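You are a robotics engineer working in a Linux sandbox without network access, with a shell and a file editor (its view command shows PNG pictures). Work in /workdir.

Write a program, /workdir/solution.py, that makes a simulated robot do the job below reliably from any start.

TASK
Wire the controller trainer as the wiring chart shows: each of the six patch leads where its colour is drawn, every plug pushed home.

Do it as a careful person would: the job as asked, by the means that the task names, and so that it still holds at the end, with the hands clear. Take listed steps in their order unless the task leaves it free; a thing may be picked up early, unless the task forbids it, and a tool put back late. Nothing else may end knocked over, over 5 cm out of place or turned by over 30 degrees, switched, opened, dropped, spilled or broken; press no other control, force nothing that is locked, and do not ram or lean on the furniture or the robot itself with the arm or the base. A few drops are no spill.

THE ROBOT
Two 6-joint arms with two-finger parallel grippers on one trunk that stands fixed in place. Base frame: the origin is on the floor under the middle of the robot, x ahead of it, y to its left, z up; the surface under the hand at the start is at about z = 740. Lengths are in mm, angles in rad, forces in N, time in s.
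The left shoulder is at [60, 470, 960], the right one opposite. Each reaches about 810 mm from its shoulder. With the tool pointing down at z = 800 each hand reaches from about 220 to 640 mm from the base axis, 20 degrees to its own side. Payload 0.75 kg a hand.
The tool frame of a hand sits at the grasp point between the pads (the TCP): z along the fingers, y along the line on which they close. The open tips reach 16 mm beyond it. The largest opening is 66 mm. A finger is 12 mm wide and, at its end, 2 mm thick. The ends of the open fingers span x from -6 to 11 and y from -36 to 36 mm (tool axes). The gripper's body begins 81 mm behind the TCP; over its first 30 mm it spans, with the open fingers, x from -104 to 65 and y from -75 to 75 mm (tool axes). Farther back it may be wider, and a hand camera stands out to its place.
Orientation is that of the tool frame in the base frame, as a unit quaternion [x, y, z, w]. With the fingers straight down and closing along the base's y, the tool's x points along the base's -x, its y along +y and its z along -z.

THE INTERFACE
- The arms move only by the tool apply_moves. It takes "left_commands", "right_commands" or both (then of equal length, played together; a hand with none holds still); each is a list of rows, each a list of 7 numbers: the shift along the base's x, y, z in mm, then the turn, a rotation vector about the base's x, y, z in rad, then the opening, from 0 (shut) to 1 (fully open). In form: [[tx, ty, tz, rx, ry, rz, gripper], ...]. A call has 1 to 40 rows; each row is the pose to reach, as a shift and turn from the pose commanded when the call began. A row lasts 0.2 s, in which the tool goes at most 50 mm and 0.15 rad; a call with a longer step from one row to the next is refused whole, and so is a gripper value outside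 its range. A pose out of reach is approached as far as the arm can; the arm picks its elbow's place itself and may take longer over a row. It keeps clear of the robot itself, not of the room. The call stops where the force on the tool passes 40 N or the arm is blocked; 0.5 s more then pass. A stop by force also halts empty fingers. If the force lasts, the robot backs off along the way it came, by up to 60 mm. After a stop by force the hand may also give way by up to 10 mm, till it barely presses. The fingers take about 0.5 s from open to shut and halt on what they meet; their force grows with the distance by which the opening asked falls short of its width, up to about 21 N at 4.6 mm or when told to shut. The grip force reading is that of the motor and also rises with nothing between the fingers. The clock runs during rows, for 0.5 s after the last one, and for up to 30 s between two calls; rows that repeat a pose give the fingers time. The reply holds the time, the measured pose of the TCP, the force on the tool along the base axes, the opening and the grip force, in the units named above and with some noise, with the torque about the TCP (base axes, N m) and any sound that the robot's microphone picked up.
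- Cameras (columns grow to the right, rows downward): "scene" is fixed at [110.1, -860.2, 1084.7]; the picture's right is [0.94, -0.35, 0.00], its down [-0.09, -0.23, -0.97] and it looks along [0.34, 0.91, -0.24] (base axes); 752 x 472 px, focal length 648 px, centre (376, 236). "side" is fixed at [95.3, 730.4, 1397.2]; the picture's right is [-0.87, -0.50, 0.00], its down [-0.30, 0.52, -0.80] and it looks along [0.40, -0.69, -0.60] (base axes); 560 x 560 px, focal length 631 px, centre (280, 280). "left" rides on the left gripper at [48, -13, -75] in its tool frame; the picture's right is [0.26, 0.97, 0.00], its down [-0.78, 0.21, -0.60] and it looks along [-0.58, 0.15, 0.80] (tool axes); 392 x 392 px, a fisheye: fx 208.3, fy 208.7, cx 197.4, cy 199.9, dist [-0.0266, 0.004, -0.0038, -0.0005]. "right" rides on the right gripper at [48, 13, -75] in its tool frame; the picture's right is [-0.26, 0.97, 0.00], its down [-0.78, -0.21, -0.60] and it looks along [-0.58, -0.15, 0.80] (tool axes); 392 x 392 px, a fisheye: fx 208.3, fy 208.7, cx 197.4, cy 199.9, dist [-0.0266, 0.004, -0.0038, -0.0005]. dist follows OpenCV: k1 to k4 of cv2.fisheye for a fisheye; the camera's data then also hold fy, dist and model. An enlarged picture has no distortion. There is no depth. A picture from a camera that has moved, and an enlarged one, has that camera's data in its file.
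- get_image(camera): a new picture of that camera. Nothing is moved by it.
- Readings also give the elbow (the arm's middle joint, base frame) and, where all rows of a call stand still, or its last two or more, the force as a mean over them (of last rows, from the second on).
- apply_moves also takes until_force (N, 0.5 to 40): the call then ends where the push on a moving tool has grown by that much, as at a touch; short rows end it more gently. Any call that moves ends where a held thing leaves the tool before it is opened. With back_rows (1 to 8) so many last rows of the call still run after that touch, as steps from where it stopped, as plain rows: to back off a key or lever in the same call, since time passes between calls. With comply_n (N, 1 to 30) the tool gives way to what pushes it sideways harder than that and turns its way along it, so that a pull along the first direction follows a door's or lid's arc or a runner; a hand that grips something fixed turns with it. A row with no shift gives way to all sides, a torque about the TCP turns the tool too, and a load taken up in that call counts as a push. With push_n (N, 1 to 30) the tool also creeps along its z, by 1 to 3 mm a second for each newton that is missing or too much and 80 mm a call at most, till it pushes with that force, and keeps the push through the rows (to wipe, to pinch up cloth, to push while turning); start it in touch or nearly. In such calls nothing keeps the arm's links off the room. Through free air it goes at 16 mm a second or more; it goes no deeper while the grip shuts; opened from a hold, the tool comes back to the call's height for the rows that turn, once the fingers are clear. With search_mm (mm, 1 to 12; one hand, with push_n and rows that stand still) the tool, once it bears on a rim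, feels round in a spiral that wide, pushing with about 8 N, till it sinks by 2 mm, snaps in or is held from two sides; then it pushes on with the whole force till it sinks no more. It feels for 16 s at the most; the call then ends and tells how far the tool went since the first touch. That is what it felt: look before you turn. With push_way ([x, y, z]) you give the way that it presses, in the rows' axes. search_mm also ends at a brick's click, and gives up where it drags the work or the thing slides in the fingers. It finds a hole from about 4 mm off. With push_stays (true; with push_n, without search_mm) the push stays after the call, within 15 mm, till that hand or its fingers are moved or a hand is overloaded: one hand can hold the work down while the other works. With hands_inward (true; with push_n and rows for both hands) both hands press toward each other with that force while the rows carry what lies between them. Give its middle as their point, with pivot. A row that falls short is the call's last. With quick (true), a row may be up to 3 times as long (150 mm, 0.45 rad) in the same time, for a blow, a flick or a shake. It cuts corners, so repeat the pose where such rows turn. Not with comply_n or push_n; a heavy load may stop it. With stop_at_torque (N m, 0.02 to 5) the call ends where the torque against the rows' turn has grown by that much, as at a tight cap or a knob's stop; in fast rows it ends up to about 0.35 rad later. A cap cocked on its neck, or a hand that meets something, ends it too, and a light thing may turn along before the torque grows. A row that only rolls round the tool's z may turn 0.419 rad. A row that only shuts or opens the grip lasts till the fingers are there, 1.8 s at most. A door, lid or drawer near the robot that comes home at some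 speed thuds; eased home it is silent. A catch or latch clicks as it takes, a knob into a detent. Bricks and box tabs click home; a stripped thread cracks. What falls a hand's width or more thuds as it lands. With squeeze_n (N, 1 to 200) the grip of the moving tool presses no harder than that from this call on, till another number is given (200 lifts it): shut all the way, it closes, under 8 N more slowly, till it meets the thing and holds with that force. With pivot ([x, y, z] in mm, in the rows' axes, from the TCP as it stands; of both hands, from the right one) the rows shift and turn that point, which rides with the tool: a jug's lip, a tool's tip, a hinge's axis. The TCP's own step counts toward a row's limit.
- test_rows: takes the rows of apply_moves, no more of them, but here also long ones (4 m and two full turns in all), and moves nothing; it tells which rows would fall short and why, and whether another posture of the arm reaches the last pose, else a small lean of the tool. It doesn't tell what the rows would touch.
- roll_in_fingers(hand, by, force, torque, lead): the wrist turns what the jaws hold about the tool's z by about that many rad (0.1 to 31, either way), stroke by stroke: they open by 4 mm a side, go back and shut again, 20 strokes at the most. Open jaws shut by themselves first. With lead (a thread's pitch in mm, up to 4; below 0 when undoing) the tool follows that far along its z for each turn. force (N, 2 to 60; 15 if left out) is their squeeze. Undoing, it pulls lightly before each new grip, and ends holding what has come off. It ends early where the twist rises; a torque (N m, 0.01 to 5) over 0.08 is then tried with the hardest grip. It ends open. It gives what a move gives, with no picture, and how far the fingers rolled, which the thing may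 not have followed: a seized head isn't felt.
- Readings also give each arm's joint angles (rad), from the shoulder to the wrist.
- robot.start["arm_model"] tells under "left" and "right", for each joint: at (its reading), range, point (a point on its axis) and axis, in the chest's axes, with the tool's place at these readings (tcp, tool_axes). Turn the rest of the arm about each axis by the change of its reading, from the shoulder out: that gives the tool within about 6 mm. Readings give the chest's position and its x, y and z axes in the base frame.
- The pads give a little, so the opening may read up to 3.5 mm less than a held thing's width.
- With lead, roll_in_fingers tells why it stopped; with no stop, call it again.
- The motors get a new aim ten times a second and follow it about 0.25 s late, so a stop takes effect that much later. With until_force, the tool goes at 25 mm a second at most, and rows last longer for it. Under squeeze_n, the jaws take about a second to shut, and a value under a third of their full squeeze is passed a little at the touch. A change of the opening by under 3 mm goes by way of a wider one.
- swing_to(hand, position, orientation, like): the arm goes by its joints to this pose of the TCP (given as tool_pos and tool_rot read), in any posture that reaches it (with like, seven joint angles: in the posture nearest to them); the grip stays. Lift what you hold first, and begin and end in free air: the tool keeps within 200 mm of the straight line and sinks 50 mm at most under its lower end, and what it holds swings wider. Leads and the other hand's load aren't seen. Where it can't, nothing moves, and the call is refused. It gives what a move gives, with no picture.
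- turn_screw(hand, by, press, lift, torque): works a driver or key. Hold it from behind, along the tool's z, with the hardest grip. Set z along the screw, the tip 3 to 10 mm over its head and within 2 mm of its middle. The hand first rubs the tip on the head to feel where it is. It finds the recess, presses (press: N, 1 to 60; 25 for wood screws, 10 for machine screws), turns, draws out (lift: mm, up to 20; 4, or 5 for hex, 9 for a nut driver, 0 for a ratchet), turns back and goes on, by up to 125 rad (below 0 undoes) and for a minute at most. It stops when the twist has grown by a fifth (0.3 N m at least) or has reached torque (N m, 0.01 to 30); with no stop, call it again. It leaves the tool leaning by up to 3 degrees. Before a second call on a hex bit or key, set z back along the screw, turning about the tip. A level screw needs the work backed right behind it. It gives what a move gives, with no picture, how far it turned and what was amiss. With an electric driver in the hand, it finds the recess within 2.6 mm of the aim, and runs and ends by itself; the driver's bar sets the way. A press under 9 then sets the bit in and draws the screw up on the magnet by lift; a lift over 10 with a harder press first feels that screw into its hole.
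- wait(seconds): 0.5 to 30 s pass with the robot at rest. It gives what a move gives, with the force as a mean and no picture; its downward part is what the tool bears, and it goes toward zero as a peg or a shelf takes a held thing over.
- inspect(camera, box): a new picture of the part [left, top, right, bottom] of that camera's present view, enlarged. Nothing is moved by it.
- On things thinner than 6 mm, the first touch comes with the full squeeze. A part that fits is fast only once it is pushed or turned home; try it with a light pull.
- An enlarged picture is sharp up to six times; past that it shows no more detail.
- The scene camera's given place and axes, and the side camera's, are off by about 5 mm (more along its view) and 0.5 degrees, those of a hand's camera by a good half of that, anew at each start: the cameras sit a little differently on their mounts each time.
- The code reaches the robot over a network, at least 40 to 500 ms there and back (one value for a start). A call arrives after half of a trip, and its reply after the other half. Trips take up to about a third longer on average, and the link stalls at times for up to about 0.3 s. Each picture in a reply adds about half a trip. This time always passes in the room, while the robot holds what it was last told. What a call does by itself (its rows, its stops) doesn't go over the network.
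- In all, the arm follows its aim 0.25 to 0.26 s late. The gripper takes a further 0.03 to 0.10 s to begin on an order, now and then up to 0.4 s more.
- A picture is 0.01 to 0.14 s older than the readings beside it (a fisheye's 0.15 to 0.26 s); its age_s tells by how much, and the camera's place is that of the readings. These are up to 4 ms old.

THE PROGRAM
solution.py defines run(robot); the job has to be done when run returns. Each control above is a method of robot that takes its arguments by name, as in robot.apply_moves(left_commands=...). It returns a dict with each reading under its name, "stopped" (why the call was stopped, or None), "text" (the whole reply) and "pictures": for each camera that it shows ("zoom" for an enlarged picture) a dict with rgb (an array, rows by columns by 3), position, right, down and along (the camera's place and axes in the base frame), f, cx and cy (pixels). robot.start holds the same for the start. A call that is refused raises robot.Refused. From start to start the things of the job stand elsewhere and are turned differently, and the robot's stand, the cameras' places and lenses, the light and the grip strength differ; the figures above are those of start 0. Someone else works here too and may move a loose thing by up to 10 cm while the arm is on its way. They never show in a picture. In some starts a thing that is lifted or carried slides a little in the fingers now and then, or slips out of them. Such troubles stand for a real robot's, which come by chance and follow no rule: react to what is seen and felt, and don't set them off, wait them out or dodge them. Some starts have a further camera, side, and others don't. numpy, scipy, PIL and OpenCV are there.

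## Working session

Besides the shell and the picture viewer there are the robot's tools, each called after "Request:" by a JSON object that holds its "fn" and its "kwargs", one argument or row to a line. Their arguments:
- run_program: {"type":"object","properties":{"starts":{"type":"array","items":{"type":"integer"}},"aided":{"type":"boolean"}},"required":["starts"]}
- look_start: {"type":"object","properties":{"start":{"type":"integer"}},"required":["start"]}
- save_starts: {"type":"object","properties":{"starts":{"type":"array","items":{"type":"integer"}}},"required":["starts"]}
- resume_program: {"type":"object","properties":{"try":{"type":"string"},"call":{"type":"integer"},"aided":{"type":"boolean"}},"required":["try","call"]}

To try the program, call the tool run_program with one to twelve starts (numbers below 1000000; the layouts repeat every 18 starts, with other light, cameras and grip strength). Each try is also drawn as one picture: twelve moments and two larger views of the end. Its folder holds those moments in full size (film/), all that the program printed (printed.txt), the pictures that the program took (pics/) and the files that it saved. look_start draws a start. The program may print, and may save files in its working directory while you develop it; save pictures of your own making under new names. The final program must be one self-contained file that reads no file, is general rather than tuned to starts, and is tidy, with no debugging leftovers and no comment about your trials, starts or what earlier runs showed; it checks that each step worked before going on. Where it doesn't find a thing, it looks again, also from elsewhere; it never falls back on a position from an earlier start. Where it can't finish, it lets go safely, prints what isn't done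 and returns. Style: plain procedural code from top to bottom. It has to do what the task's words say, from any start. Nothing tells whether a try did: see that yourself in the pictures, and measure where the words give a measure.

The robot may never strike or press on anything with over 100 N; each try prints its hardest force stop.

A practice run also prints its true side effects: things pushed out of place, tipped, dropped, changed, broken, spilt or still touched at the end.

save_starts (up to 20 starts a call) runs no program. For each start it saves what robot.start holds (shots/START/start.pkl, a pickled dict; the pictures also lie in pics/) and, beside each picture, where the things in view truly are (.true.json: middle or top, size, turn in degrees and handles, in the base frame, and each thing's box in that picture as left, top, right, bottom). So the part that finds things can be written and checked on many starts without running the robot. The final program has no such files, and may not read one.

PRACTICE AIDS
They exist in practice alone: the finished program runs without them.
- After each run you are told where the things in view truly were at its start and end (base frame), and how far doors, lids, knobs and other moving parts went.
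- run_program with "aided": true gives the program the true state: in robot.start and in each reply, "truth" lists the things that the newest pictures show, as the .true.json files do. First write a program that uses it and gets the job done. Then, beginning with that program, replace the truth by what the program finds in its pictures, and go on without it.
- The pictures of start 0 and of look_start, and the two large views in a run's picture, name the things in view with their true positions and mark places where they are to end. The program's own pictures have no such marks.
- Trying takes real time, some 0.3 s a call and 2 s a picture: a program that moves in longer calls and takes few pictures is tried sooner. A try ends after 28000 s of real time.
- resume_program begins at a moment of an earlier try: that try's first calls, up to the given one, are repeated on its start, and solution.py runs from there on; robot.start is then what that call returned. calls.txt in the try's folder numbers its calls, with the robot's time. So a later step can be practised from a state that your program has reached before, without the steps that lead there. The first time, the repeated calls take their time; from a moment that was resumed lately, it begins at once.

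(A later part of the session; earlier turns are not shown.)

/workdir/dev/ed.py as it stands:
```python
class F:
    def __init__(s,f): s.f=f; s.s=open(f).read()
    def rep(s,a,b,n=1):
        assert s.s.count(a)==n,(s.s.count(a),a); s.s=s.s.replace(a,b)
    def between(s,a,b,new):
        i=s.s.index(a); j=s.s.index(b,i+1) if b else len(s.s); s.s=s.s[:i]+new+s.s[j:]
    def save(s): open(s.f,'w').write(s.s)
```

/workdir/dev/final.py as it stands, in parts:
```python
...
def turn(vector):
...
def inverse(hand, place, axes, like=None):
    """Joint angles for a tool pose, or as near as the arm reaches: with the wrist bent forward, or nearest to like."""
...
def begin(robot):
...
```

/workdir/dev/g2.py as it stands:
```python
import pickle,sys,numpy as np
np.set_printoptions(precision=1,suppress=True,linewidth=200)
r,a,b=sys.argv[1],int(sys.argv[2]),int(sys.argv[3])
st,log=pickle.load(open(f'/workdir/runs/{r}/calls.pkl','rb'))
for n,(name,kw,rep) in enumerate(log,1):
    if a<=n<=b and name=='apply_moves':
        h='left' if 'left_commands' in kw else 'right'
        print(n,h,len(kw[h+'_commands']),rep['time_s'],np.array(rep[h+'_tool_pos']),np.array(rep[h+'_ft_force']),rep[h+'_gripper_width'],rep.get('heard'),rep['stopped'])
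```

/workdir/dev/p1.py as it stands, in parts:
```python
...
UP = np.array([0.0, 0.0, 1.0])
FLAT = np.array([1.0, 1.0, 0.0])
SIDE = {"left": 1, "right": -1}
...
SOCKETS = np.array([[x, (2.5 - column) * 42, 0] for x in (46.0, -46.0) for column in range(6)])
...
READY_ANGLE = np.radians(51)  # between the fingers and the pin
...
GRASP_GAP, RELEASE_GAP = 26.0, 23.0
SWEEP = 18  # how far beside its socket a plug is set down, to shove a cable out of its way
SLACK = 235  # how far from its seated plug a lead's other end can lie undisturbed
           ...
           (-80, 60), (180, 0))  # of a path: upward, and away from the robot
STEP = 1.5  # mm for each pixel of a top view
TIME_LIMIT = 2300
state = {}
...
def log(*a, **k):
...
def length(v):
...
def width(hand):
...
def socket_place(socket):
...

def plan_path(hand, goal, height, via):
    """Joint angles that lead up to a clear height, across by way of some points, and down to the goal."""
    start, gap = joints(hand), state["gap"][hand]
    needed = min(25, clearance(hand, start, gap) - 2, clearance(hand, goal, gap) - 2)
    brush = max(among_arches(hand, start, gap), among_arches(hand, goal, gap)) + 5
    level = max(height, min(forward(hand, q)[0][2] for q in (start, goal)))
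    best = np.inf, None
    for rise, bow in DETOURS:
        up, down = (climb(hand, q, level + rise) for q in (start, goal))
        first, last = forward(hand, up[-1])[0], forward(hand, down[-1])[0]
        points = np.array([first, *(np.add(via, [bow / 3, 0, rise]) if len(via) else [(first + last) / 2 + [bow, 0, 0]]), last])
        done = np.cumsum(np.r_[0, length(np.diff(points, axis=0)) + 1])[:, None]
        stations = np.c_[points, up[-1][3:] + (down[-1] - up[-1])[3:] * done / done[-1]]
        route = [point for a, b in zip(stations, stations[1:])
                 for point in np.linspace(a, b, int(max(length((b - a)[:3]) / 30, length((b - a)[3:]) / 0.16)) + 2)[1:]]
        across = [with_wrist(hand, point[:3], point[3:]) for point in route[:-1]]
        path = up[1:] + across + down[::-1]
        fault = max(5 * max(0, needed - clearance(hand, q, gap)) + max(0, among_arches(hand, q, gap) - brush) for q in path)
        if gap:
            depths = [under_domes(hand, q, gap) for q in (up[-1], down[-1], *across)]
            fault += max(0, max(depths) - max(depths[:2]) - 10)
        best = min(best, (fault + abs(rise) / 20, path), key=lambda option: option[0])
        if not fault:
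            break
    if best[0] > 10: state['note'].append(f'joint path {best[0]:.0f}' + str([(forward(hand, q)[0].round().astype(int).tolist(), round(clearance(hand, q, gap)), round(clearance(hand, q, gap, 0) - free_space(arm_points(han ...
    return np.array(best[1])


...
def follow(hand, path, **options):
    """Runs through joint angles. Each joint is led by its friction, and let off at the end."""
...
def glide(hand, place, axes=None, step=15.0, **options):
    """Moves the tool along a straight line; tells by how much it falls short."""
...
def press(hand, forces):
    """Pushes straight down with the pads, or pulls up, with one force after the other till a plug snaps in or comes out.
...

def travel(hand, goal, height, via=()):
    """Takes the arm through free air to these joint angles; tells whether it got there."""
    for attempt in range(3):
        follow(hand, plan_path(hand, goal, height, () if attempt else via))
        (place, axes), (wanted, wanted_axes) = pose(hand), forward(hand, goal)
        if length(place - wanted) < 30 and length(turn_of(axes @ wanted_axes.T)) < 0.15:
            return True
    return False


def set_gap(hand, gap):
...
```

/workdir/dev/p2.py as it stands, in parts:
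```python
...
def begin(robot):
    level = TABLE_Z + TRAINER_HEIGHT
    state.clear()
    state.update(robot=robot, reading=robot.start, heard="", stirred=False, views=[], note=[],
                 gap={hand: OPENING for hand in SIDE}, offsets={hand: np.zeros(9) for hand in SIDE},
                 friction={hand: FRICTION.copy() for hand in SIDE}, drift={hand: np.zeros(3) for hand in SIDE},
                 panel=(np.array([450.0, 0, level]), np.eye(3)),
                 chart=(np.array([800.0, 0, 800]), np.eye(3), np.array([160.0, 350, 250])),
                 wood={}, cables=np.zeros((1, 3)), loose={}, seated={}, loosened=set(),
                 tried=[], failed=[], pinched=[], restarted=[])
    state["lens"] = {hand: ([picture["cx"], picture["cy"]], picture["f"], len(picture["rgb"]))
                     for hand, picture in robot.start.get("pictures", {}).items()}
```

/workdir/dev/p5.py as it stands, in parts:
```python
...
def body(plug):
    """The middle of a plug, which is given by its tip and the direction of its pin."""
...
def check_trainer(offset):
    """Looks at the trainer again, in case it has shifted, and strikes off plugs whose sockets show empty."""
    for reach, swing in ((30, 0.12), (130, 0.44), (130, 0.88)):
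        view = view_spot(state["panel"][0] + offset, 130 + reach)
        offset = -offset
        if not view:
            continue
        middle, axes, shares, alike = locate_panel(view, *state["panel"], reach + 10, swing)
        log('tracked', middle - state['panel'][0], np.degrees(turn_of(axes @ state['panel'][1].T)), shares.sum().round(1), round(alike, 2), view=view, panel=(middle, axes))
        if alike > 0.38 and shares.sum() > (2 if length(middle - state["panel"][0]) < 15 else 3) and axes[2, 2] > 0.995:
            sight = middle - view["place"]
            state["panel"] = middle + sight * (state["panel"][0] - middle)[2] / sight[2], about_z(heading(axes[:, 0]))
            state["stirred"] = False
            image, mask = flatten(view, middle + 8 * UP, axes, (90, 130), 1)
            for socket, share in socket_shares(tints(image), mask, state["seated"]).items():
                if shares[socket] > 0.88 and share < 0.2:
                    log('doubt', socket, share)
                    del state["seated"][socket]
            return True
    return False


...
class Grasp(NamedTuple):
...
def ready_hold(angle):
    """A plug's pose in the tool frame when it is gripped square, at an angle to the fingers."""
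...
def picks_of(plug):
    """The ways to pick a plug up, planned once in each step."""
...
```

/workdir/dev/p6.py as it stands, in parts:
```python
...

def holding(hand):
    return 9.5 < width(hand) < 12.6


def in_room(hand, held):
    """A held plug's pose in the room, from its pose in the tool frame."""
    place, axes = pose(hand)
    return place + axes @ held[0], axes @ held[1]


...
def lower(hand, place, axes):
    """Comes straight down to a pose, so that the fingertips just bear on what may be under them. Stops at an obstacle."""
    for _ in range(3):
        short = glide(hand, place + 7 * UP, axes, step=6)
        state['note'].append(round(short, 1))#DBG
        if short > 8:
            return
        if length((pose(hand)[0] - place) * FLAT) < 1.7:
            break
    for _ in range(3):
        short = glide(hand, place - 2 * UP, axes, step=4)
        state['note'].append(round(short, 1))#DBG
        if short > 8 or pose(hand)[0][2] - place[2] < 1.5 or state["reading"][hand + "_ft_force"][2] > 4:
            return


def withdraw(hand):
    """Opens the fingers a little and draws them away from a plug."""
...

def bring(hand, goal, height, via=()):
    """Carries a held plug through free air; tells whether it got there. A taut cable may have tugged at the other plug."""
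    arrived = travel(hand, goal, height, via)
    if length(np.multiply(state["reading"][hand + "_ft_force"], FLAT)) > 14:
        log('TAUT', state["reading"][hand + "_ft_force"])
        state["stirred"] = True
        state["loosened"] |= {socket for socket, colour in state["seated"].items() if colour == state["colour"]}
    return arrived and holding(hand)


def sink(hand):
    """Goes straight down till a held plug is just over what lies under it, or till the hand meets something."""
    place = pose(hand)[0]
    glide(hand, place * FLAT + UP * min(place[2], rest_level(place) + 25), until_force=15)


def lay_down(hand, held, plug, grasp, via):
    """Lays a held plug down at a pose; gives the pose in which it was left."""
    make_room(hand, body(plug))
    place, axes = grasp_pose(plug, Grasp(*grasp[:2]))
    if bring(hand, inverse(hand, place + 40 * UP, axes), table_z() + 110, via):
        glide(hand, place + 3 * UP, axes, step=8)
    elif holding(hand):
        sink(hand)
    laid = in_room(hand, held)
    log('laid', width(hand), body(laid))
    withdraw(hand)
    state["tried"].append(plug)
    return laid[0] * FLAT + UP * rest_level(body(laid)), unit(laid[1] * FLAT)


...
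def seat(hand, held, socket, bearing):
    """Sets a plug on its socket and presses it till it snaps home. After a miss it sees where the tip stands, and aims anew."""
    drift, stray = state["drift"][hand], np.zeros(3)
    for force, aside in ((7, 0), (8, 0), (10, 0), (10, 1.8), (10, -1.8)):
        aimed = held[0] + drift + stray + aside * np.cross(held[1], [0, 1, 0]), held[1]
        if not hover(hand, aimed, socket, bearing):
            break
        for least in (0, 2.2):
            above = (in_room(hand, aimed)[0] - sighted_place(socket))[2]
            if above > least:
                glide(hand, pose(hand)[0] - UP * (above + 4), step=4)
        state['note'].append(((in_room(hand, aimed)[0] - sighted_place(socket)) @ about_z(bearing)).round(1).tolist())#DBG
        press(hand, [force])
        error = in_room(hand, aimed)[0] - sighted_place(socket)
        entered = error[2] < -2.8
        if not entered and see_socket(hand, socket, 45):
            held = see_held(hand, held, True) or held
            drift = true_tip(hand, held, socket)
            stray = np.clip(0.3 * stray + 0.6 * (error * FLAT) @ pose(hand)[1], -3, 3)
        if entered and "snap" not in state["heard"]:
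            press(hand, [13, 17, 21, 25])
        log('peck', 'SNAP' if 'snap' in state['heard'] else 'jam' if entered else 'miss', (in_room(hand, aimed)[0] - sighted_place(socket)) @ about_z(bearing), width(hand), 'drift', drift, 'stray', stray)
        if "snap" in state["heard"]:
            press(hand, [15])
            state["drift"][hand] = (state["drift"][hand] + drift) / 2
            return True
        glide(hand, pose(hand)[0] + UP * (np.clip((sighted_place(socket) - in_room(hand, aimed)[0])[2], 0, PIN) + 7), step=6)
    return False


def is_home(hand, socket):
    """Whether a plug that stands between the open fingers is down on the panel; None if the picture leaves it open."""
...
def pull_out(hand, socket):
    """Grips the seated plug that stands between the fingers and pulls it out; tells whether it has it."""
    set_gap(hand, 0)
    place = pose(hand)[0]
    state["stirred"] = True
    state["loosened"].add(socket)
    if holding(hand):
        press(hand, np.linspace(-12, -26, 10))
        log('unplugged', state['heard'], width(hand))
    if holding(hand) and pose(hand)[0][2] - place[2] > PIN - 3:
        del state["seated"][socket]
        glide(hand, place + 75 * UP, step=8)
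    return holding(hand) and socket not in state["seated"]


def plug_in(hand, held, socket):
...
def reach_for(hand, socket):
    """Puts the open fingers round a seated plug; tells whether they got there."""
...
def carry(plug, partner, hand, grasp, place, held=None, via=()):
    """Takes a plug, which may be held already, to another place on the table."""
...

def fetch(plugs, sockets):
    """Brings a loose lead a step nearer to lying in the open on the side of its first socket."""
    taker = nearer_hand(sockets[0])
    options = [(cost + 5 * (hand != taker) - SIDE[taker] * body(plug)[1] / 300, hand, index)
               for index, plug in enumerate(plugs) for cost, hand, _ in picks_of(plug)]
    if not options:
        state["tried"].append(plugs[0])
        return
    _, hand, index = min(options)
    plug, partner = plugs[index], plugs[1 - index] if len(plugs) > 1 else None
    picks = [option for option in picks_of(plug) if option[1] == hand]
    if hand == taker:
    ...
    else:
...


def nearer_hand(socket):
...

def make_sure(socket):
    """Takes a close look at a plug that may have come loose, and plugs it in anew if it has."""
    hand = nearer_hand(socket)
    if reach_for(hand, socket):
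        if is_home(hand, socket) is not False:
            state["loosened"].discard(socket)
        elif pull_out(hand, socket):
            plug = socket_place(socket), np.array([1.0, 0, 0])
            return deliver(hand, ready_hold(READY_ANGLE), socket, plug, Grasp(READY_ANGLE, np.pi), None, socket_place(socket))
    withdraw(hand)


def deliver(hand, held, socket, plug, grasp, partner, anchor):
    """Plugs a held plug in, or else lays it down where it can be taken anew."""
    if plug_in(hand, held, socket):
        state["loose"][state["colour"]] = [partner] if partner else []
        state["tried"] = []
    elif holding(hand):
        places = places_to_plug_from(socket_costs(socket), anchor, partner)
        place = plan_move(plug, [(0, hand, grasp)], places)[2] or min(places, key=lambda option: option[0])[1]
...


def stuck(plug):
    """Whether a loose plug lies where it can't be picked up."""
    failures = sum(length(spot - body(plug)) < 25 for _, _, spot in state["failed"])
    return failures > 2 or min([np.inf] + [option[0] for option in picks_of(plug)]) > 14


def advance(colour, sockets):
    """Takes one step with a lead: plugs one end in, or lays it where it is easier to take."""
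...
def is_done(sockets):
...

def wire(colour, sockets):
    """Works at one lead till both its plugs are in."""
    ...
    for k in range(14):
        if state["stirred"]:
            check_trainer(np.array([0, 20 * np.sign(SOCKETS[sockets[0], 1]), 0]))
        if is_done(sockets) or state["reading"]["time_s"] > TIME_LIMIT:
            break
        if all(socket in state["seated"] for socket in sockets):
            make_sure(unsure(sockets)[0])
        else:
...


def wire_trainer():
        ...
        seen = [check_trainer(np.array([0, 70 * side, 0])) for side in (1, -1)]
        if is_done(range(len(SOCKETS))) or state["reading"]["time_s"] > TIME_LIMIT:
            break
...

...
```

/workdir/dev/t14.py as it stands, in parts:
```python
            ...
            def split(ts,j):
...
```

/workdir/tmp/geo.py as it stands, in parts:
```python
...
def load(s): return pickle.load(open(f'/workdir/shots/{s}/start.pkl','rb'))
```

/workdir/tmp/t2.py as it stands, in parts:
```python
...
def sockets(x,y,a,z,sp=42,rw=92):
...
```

```bash
cd /workdir/runs; python3 - <<'E'
import glob,pickle,collections
C=collections.Counter()
for f in sorted(glob.glob('02[346]_*/calls.pkl')):
    try: st,log=pickle.load(open(f,'rb'))
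    except Exception as e: continue
    for n,(name,kw,rep) in enumerate(log,1):
        if name=='apply_moves':
            h='left' if 'left_commands' in kw else 'right'
            if kw[h+'_commands'][-1][6]==0 and 12.15<rep[h+'_gripper_width']<12.65: C[f[:12]]+=1; print(f[:12],n,rep[h+'_gripper_width'],end='; ')
print()
for d in sorted(glob.glob('02[34]_*/log.txt')):
    c=m=0
    for l in open(d):
        if ' tracked ' in l:
            t=l.split('NOTE')[0].split(); ok=float(t[-1])>0.38 and float(t[-2])>2
            c=0 if ok else c+1; m=max(m,c)
    if m: print(d,m)
E
cd /workdir/dev; python - <<'E'
from ed import F
f=F('p1.py')
f.rep('STEP = 1.5 ','SNAG = 11  # the pull that shows a lead to be caught; a harder one drags the trainer\nSTEP = 1.5 ')
f.rep('def plan_path(hand, goal, height, via):','def plan_path(hand, goal, height, via=()):')
f.rep('''def travel(hand, goal, height, via=()):''','''def travel(hand, goal, height):''')
f.rep('''    for attempt in range(3):
        follow(hand, plan_path(hand, goal, height, () if attempt else via))''','''    for _ in range(3):
        follow(hand, plan_path(hand, goal, height))''')
f.save()
f=F('p2.py')
f.rep('heard="", stirred=False,','heard="", stirred=False, lost=0,')
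f.save()
f=F('p5.py')
f.rep('''            state["stirred"] = False
''','''            state.update(stirred=False, lost=0)
''')
f.rep('''                    del state["seated"][socket]
            return True
    return False
''','''                    del state["seated"][socket]
            return True
    state["lost"] += 1
    return False
''')
f.save()
f=F('p6.py')
f.rep('''def holding(hand):
    return 9.5 < width(hand) < 12.6
''','''def holding(hand):
    """Whether the shut fingers hold a plug, and no cable with it."""
    return 9.5 < width(hand) < 12.35


def tension(hand):
    """The sideways pull on a hand that is at rest."""
    return length(np.multiply(state["reading"][hand + "_ft_force"], FLAT))
''')
f.between('def bring(','def sink(','''def draw_along(hand, path):
    """Draws a lead along a path in stages, feeling its pull; tells whether it ran free. If not, the hand goes some way back."""
    done = 0
    while done < len(path):
        stage = path[done:done + (2 if tension(hand) < SNAG / 2 else 1)]
        follow(hand, stage)
        done += len(stage)
        if tension(hand) > SNAG or state["reading"]["stopped"]:
            log('SNAG', state["reading"][hand + "_ft_force"], done, len(path))
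            follow(hand, path[max(done - 5, 0):done][::-1])
            return False
    return True


def bring(hand, goal, height, via=()):
    """Carries a held plug through free air; tells whether it got there. A taut cable may have tugged at the other plug."""
    arrived = draw_along(hand, plan_path(hand, goal, height, via)) if len(via) else travel(hand, goal, height)
    if tension(hand) > 14:
        log('TAUT', state["reading"][hand + "_ft_force"])
        state["stirred"] = True
        state["loosened"] |= {socket for socket, colour in state["seated"].items() if colour == state["colour"]}
    return arrived and holding(hand)


''')
f.rep('''    """Lays a held plug down at a pose; gives the pose in which it was left."""''','''    """Lays a held plug down at a pose, or as far as it could be carried; gives the pose in which it was left."""''')
f.rep('''    elif holding(hand):
        sink(hand)
    laid''','''    elif holding(hand):
        sink(hand)
        state["failed"].append((None, None, body(in_room(hand, held))))
    laid''')
f.rep('''    """Grips the seated plug that stands between the fingers and pulls it out; tells whether it has it."""''',
'''    """Grips the seated plug that stands between the fingers and pulls it out; tells whether it has it.

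    A plug that does not come out is pushed home again.
    """''')
f.rep('''        glide(hand, place + 75 * UP, step=8)
    return holding''','''        glide(hand, place + 75 * UP, step=8)
    elif holding(hand):
        press(hand, HOME_FORCES)
    return holding''')
f.rep('press(hand, [13, 17, 21, 25])','press(hand, HOME_FORCES)')
f.between('def make_sure(','def deliver(','''def make_sure(socket):
    """Takes a close look at a plug that may have come loose. It is plugged in anew if it has, and pressed down if in doubt."""
    hand = nearer_hand(socket)
    if reach_for(hand, socket):
        home = is_home(hand, socket)
        if home is None:
            set_gap(hand, 0)
            state["stirred"] = True
            if holding(hand):
                press(hand, HOME_FORCES)
        if home is not False:
            state["loosened"].discard(socket)
        elif pull_out(hand, socket):
            plug = socket_place(socket), np.array([1.0, 0, 0])
            return deliver(hand, ready_hold(READY_ANGLE), socket, plug, Grasp(READY_ANGLE, np.pi), None, socket_place(socket))
    withdraw(hand)


''')
f.between('def stuck(','def advance(','''def stuck(plug):
    """Whether a loose plug lies where it can't be picked up."""
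    return failures_with(plug) > 2 or min([np.inf] + [option[0] for option in picks_of(plug)]) > 14


''')
f.rep('''def fetch(plugs, sockets):''','''def failures_with(plug):
    """How often picking up or carrying a plug has failed at the place where it lies."""
    return sum(length(spot - body(plug)) < 25 for _, _, spot in state["failed"])


def fetch(plugs, sockets):''')
f.rep('(cost + 5 * (hand != taker) - SIDE[taker]','(cost + 5 * (hand != taker) + 1.5 * failures_with(plug) - SIDE[taker]')
f.rep('''def wire(colour, sockets):''','''def must_stop():
    """Whether time is up, or the trainer can no longer be made out."""
    return state["reading"]["time_s"] > TIME_LIMIT or state["lost"] > 2


def wire(colour, sockets):''')
f.rep('''        if state["stirred"]:
            check_trainer(np.array([0, 20 * np.sign(SOCKETS[sockets[0], 1]), 0]))
        if is_done(sockets) or state["reading"]["time_s"] > TIME_LIMIT:
            break
''','''        while state["stirred"] and not must_stop():
            check_trainer(np.array([0, (20 + 40 * state["lost"]) * np.sign(SOCKETS[sockets[0], 1]), 0]))
        if is_done(sockets) or must_stop():
            break
''')
f.rep('''if is_done(range(len(SOCKETS))) or state["reading"]["time_s"] > TIME_LIMIT:''','''if is_done(range(len(SOCKETS))) or must_stop():''')
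f.save()
f=F('p1.py')
f.rep('SWEEP = 18 ','HOME_FORCES = 13, 17, 21, 25  # with which a plug is pushed home, one after the other\nSWEEP = 18 ')
f.save()
E
grep -n "travel(" p?.py | cut -c1-150; python build.py 2800; python undefined.py final
```

```text
023_start37/ 1093 12.4; 023_start37/ 1094 12.4; 023_start37/ 1095 12.4; 024_start57/ 126 12.2; 026_start91/ 592 12.5; 026_start98/ 772 12.2; 
023_start49/log.txt 1
023_start52/log.txt 48
024_start70/log.txt 1
p1.py:367:def travel(hand, goal, height):
p1.py:386:        travel(hand, goal, table_z() + 220)
p2.py:152:    if not travel(hand, q, table_z() + 160) or joint_room(joints(hand)) < -0.05:
p4.py:45:        if options and travel(hand, options[attempt // 2 * 3 % len(options)], table_z() + 200):
p5.py:76:            if travel(hand, options[np.argmin(np.round(alike, 1))], table_z() + 180):
p6.py:61:    if not travel(hand, inverse(hand, place + 65 * way, axes), table_z() + 160):
p6.py:145:    arrived = draw_along(hand, plan_path(hand, goal, height, via)) if len(via) else travel(hand, goal, height)
p6.py:362:    if cost == np.inf or not travel(hand, inverse(hand, place + 80 * way, axes), table_z() + 160):
1851 lines
unused: ['functools', 'NamedTuple', 'run']
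```

```bash
cd /workdir/dev; awk -F'[][ ]' '$2>=1085 && $2<=1100' ../runs/023_start37/log.txt | cut -c1-160; python g2.py 023_start37 1088 1098; grep -n -E "log\(|DBG|note'|'note|\"note\"" final.py; sed -n '/^def draw_along/,/^def sighted_place/p;/^def pull_out/,/^def plug_in/p;/^def make_sure/,/^def deliver/p;/^def must_stop/,$p' final.py
```

```text
[1088 2332s #292] socket 0.66 4.2 [-0.8 -0.   0. ] [-0.1 -0.2 -0.2]
[1090 2336s #293] socket 0.69 3.1 [-0.5 -0.5 -0.2] [-0.3 -0.4 -0.3]
[1092 2342s] unplug 3 1.3
1089 right 9 2335.8 [448.2 -24.8 832.7] [ 1.5  0.7 -0.7] 26.1 None None
1091 right 9 2339.7 [448.1  -8.5 813.4] [-0.5 -0.7  1.2] 26.1 None None
1092 right 5 2341.7 [447.9  -9.1 810.4] [-0.6 -0.3  1.7] 26.1 None None
1093 right 2 2348.0 [447.4  -8.5 810.7] [-2.8 -3.6  2.2] 12.4 None None
1094 right 3 2349.6 [447.2  -7.9 811.2] [-5.7 -5.6 -5.8] 12.4 None None
1095 right 3 2351.2 [447.4  -7.2 812.7] [-5.1 -5.9 -7.4] 12.4 None None
1096 right 3 2352.9 [447.8  -6.9 814. ] [-2.  -4.  -3.3] 11.7 None None
1097 right 3 2354.7 [448.2  -6.6 815.4] [-2.1 -2.7 -3.9] 11.8 None None
1098 right 3 2356.3 [448.2  -5.9 816.4] [ -1.8  -2.5 -10.2] 11.7 None None
488:    grey = np.log(image.mean(-1) + 8)
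662:    log = np.log(rgb + np.float32(10))
def draw_along(hand, path):
    """Draws a lead along a path in stages, feeling its pull; tells whether it ran free. If not, the hand goes some way back."""
    done = 0
    while done < len(path):
        stage = path[done:done + (2 if tension(hand) < SNAG / 2 else 1)]
        follow(hand, stage)
        done += len(stage)
        if tension(hand) > SNAG or state["reading"]["stopped"]:
            follow(hand, path[max(done - 5, 0):done][::-1])
            return False
    return True


def bring(hand, goal, height, via=()):
    """Carries a held plug through free air; tells whether it got there. A taut cable may have tugged at the other plug."""
    arrived = draw_along(hand, plan_path(hand, goal, height, via)) if len(via) else travel(hand, goal, height)
    if tension(hand) > 14:
        state["stirred"] = True
        state["loosened"] |= {socket for socket, colour in state["seated"].items() if colour == state["colour"]}
    return arrived and holding(hand)


def sink(hand):
    """Goes straight down till a held plug is just over what lies under it, or till the hand meets something."""
    place = pose(hand)[0]
    glide(hand, place * FLAT + UP * min(place[2], rest_level(place) + 25), until_force=15)


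def lay_down(hand, held, plug, grasp, via):
    """Lays a held plug down at a pose, or as far as it could be carried; gives the pose in which it was left."""
    make_room(hand, body(plug))
    place, axes = grasp_pose(plug, Grasp(*grasp[:2]))
    if bring(hand, inverse(hand, place + 40 * UP, axes), table_z() + 110, via):
        glide(hand, place + 3 * UP, axes, step=8)
    elif holding(hand):
        sink(hand)
        state["failed"].append((None, None, body(in_room(hand, held))))
    laid = in_room(hand, held)
    withdraw(hand)
    state["tried"].append(plug)
    return laid[0] * FLAT + UP * rest_level(body(laid)), unit(laid[1] * FLAT)


def sighted_place(socket):
def pull_out(hand, socket):
    """Grips the seated plug that stands between the fingers and pulls it out; tells whether it has it.

    A plug that does not come out is pushed home again.
    """
    set_gap(hand, 0)
    place = pose(hand)[0]
    state["stirred"] = True
    state["loosened"].add(socket)
    if holding(hand):
        press(hand, np.linspace(-12, -26, 10))
    if holding(hand) and pose(hand)[0][2] - place[2] > PIN - 3:
        del state["seated"][socket]
        glide(hand, place + 75 * UP, step=8)
    elif holding(hand):
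        press(hand, HOME_FORCES)
    return holding(hand) and socket not in state["seated"]


def plug_in(hand, held, socket):
def make_sure(socket):
    """Takes a close look at a plug that may have come loose. It is plugged in anew if it has, and pressed down if in doubt."""
    hand = nearer_hand(socket)
    if reach_for(hand, socket):
        home = is_home(hand, socket)
        if home is None:
            set_gap(hand, 0)
            state["stirred"] = True
            if holding(hand):
                press(hand, HOME_FORCES)
        if home is not False:
            state["loosened"].discard(socket)
        elif pull_out(hand, socket):
            plug = socket_place(socket), np.array([1.0, 0, 0])
            return deliver(hand, ready_hold(READY_ANGLE), socket, plug, Grasp(READY_ANGLE, np.pi), None, socket_place(socket))
    withdraw(hand)


def deliver(hand, held, socket, plug, grasp, partner, anchor):
def must_stop():
    """Whether time is up, or the trainer can no longer be made out."""
    return state["reading"]["time_s"] > TIME_LIMIT or state["lost"] > 2


def wire(colour, sockets):
    """Works at one lead till both its plugs are in."""
    state.update(colour=colour, tried=[], failed=[])
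    for _ in range(14):
        while state["stirred"] and not must_stop():
            check_trainer(np.array([0, (20 + 40 * state["lost"]) * np.sign(SOCKETS[sockets[0], 1]), 0]))
        if is_done(sockets) or must_stop():
            break
        if all(socket in state["seated"] for socket in sockets):
            make_sure(unsure(sockets)[0])
        else:
            advance(colour, sockets)
    state["stirred"] = True


def wire_trainer():
    """Does the whole job; tells what is left undone."""
    for hand in SIDE:
        feel_friction(hand)
    if not (find_trainer() or find_trainer()):
        return ["the trainer was not found"]
    wiring = read_chart(min(SIDE, key=lambda hand: length(pose(hand)[0] - state["panel"][0])))
    if not wiring:
        return ["the wiring chart could not be read"]
    survey()
    for _ in range(3):
        for colour in sorted(wiring, key=lambda colour: (abs(SOCKETS[wiring[colour][0], 1]), wiring[colour][0])):
            if not is_done(wiring[colour]):
                wire(colour, wiring[colour])
        seen = [check_trainer(np.array([0, 70 * side, 0])) for side in (1, -1)]
        if is_done(range(len(SOCKETS))) or must_stop():
            break
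    return ([f"no {colour} plug is surely home in socket {socket + 1}" for colour in wiring for socket in wiring[colour]
             if not is_done([socket]) or state["pinched"].count(socket) > 5]
            + ["the finished wiring could not be checked by eye"] * (not any(seen)))


def let_go(hand):
    """Puts down what a hand may still hold, and parks it."""
    if not state["gap"][hand]:
        sink(hand)
        withdraw(hand)
    park(hand)


def run(robot):
    begin(robot)
    try:
        undone = wire_trainer()
    except robot.Refused as refusal:
        undone = [f"{len(SOCKETS) - len(state['seated'])} plugs, as the robot refused a move: {refusal}"]
    for hand in SIDE:
        let_go(hand)
    print("Not done: " + "; ".join(undone) if undone else "All six leads are plugged in as the chart shows.")
```

```bash
cd /workdir/dev; python - <<'E'
from ed import F
f=F('p6.py')
f.rep('''    """Whether the shut fingers hold a plug, and no cable with it."""
    return 9.5 < width(hand) < 12.35''','''    return 9.5 < width(hand) < 12.6''')
f.rep('''        if holding(hand):
            glide(hand, place + 55 * UP)
        if holding(hand):
            state["failed"].pop()
            return held
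''','''        if holding(hand) and width(hand) < 12.3:  # a wider grip has caught a cable too
            glide(hand, place + 55 * UP)
            if holding(hand):
                state["failed"].pop()
                return held
''')
f.save()
E
python build.py 2900; python undefined.py final; cp final.py ../solution.py; mkdir -p bak29; cp p?.py final.py bak29/
cat > smoke.py <<'E'
import pickle,numpy as np,final as F
from scipy.spatial.transform import Rotation
st,log=pickle.load(open('/workdir/runs/026_start91/calls.pkl','rb'))
S=pickle.load(open('/workdir/runs/026_start91/state_576.pkl','rb'))
class R:
    Refused=ValueError
    def __init__(s,snag): s.r=dict(log[592][2]); s.start=dict(s.r,pictures={}); s.n=0; s.snag=snag
    def apply_moves(s,left_commands=None,**k):
        row=np.array(left_commands[-1]); r=dict(s.r); s.n+=1
        p=np.array(r['left_tool_pos'])+row[:3]; a=F.turn(row[3:6])@Rotation.from_quat(r['left_tool_rot']).as_matrix()
        q=F.inverse('left',p,a,np.delete(r['left_joint angles'],2))
        r.update({'left_tool_pos':p.tolist(),'left_tool_rot':Rotation.from_matrix(a).as_quat().tolist(),'left_joint angles':np.insert(q,2,0).tolist(),'left_gripper_width':max(10.9,row[6]*66),'left_ft_force':[0,-max(0,(p[1]-60)/10)*s.snag,0]})
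        s.r=r; print(s.n,len(left_commands),p.round(),np.round(r['left_ft_force']),k); return r
for snag in (0,1):
    r=R(snag); F.begin(r); F.state.update(S); F.state['gap']['left']=0; F.state['colour']='red'; F.make_room=lambda *a:None
    pin=np.array([1.,0,0]); plug=np.array([602.9,280.,744.1])+30*pin,pin
    F.carry(plug,plug,'left',F.Grasp(np.pi/2,np.pi),plug,F.ready_hold(np.pi/2),[[269.0, 18.0, 843.0], [268.0, 208.0, 843.0], [410.0, 539.0, 958.0]])
    print(F.state['failed'],F.state['loose']['red'],F.failures_with(F.state['loose']['red'][0]),F.must_stop())
E
python smoke.py
```

```text
1850 lines
unused: ['functools', 'NamedTuple', 'run']
1 6 [259. -33. 833.] [0 0 0] {}
2 6 [262.  -7. 846.] [0 0 0] {}
3 6 [266.  46. 843.] [0 0 0] {}
4 6 [267. 100. 843.] [ 0. -0.  0.] {}
5 6 [268. 155. 844.] [ 0. -0.  0.] {}
6 6 [269. 210. 844.] [ 0. -0.  0.] {}
7 6 [291. 262. 862.] [ 0. -0.  0.] {}
8 6 [312. 313. 879.] [ 0. -0.  0.] {}
9 6 [334. 364. 897.] [ 0. -0.  0.] {}
10 6 [355. 415. 915.] [ 0. -0.  0.] {}
11 6 [376. 466. 933.] [ 0. -0.  0.] {}
12 6 [398. 516. 951.] [ 0. -0.  0.] {}
13 6 [425. 519. 951.] [ 0. -0.  0.] {}
14 6 [456. 475. 932.] [ 0. -0.  0.] {}
15 6 [488. 431. 914.] [ 0. -0.  0.] {}
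16 6 [519. 387. 896.] [ 0. -0.  0.] {}
17 6 [550. 342. 878.] [ 0. -0.  0.] {}
18 6 [580. 298. 860.] [ 0. -0.  0.] {}
19 6 [596. 276. 833.] [ 0. -0.  0.] {}
20 6 [596. 276. 797.] [ 0. -0.  0.] {}
21 9 [596. 275. 759.] [ 0. -0.  0.] {}
22 2 [596. 275. 759.] [ 0. -0.  0.] {}
23 10 [596. 276. 812.] [ 0. -0.  0.] {}
[] [(array([632.9       , 280.        , 744.06675861]), array([ 1.00000000e+00, -8.83648754e-17, -0.00000000e+00])), (array([490.70153114, 201.51479607, 744.06675861]), array([ 0.23256925, -0.97257984, -0.        ]))] 0 False
1 6 [259. -33. 833.] [0 0 0] {}
2 6 [262.  -7. 846.] [0 0 0] {}
3 6 [266.  46. 843.] [0 0 0] {}
4 6 [267. 100. 843.] [ 0. -4.  0.] {}
5 6 [268. 155. 844.] [  0. -10.   0.] {}
6 5 [268. 183. 844.] [  0. -12.   0.] {}
7 9 [266.  73. 843.] [ 0. -1.  0.] {}
8 9 [265.  72. 769.] [ 0. -1.  0.] {'until_force': 15}
9 2 [265.  72. 769.] [ 0. -1.  0.] {}
10 10 [274.  73. 821.] [ 0. -1.  0.] {}
[(None, None, array([270.18273657,  76.02782222, 757.4909096 ]))] [(array([291.29967151,  96.83687075, 744.06675861]), array([ 0.71228026,  0.70189517, -0.        ])), (array([510.86295287, 286.446093  , 744.06675861]), array([ 0.74975002,  0.66172117, -0.        ]))] 1 False
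```

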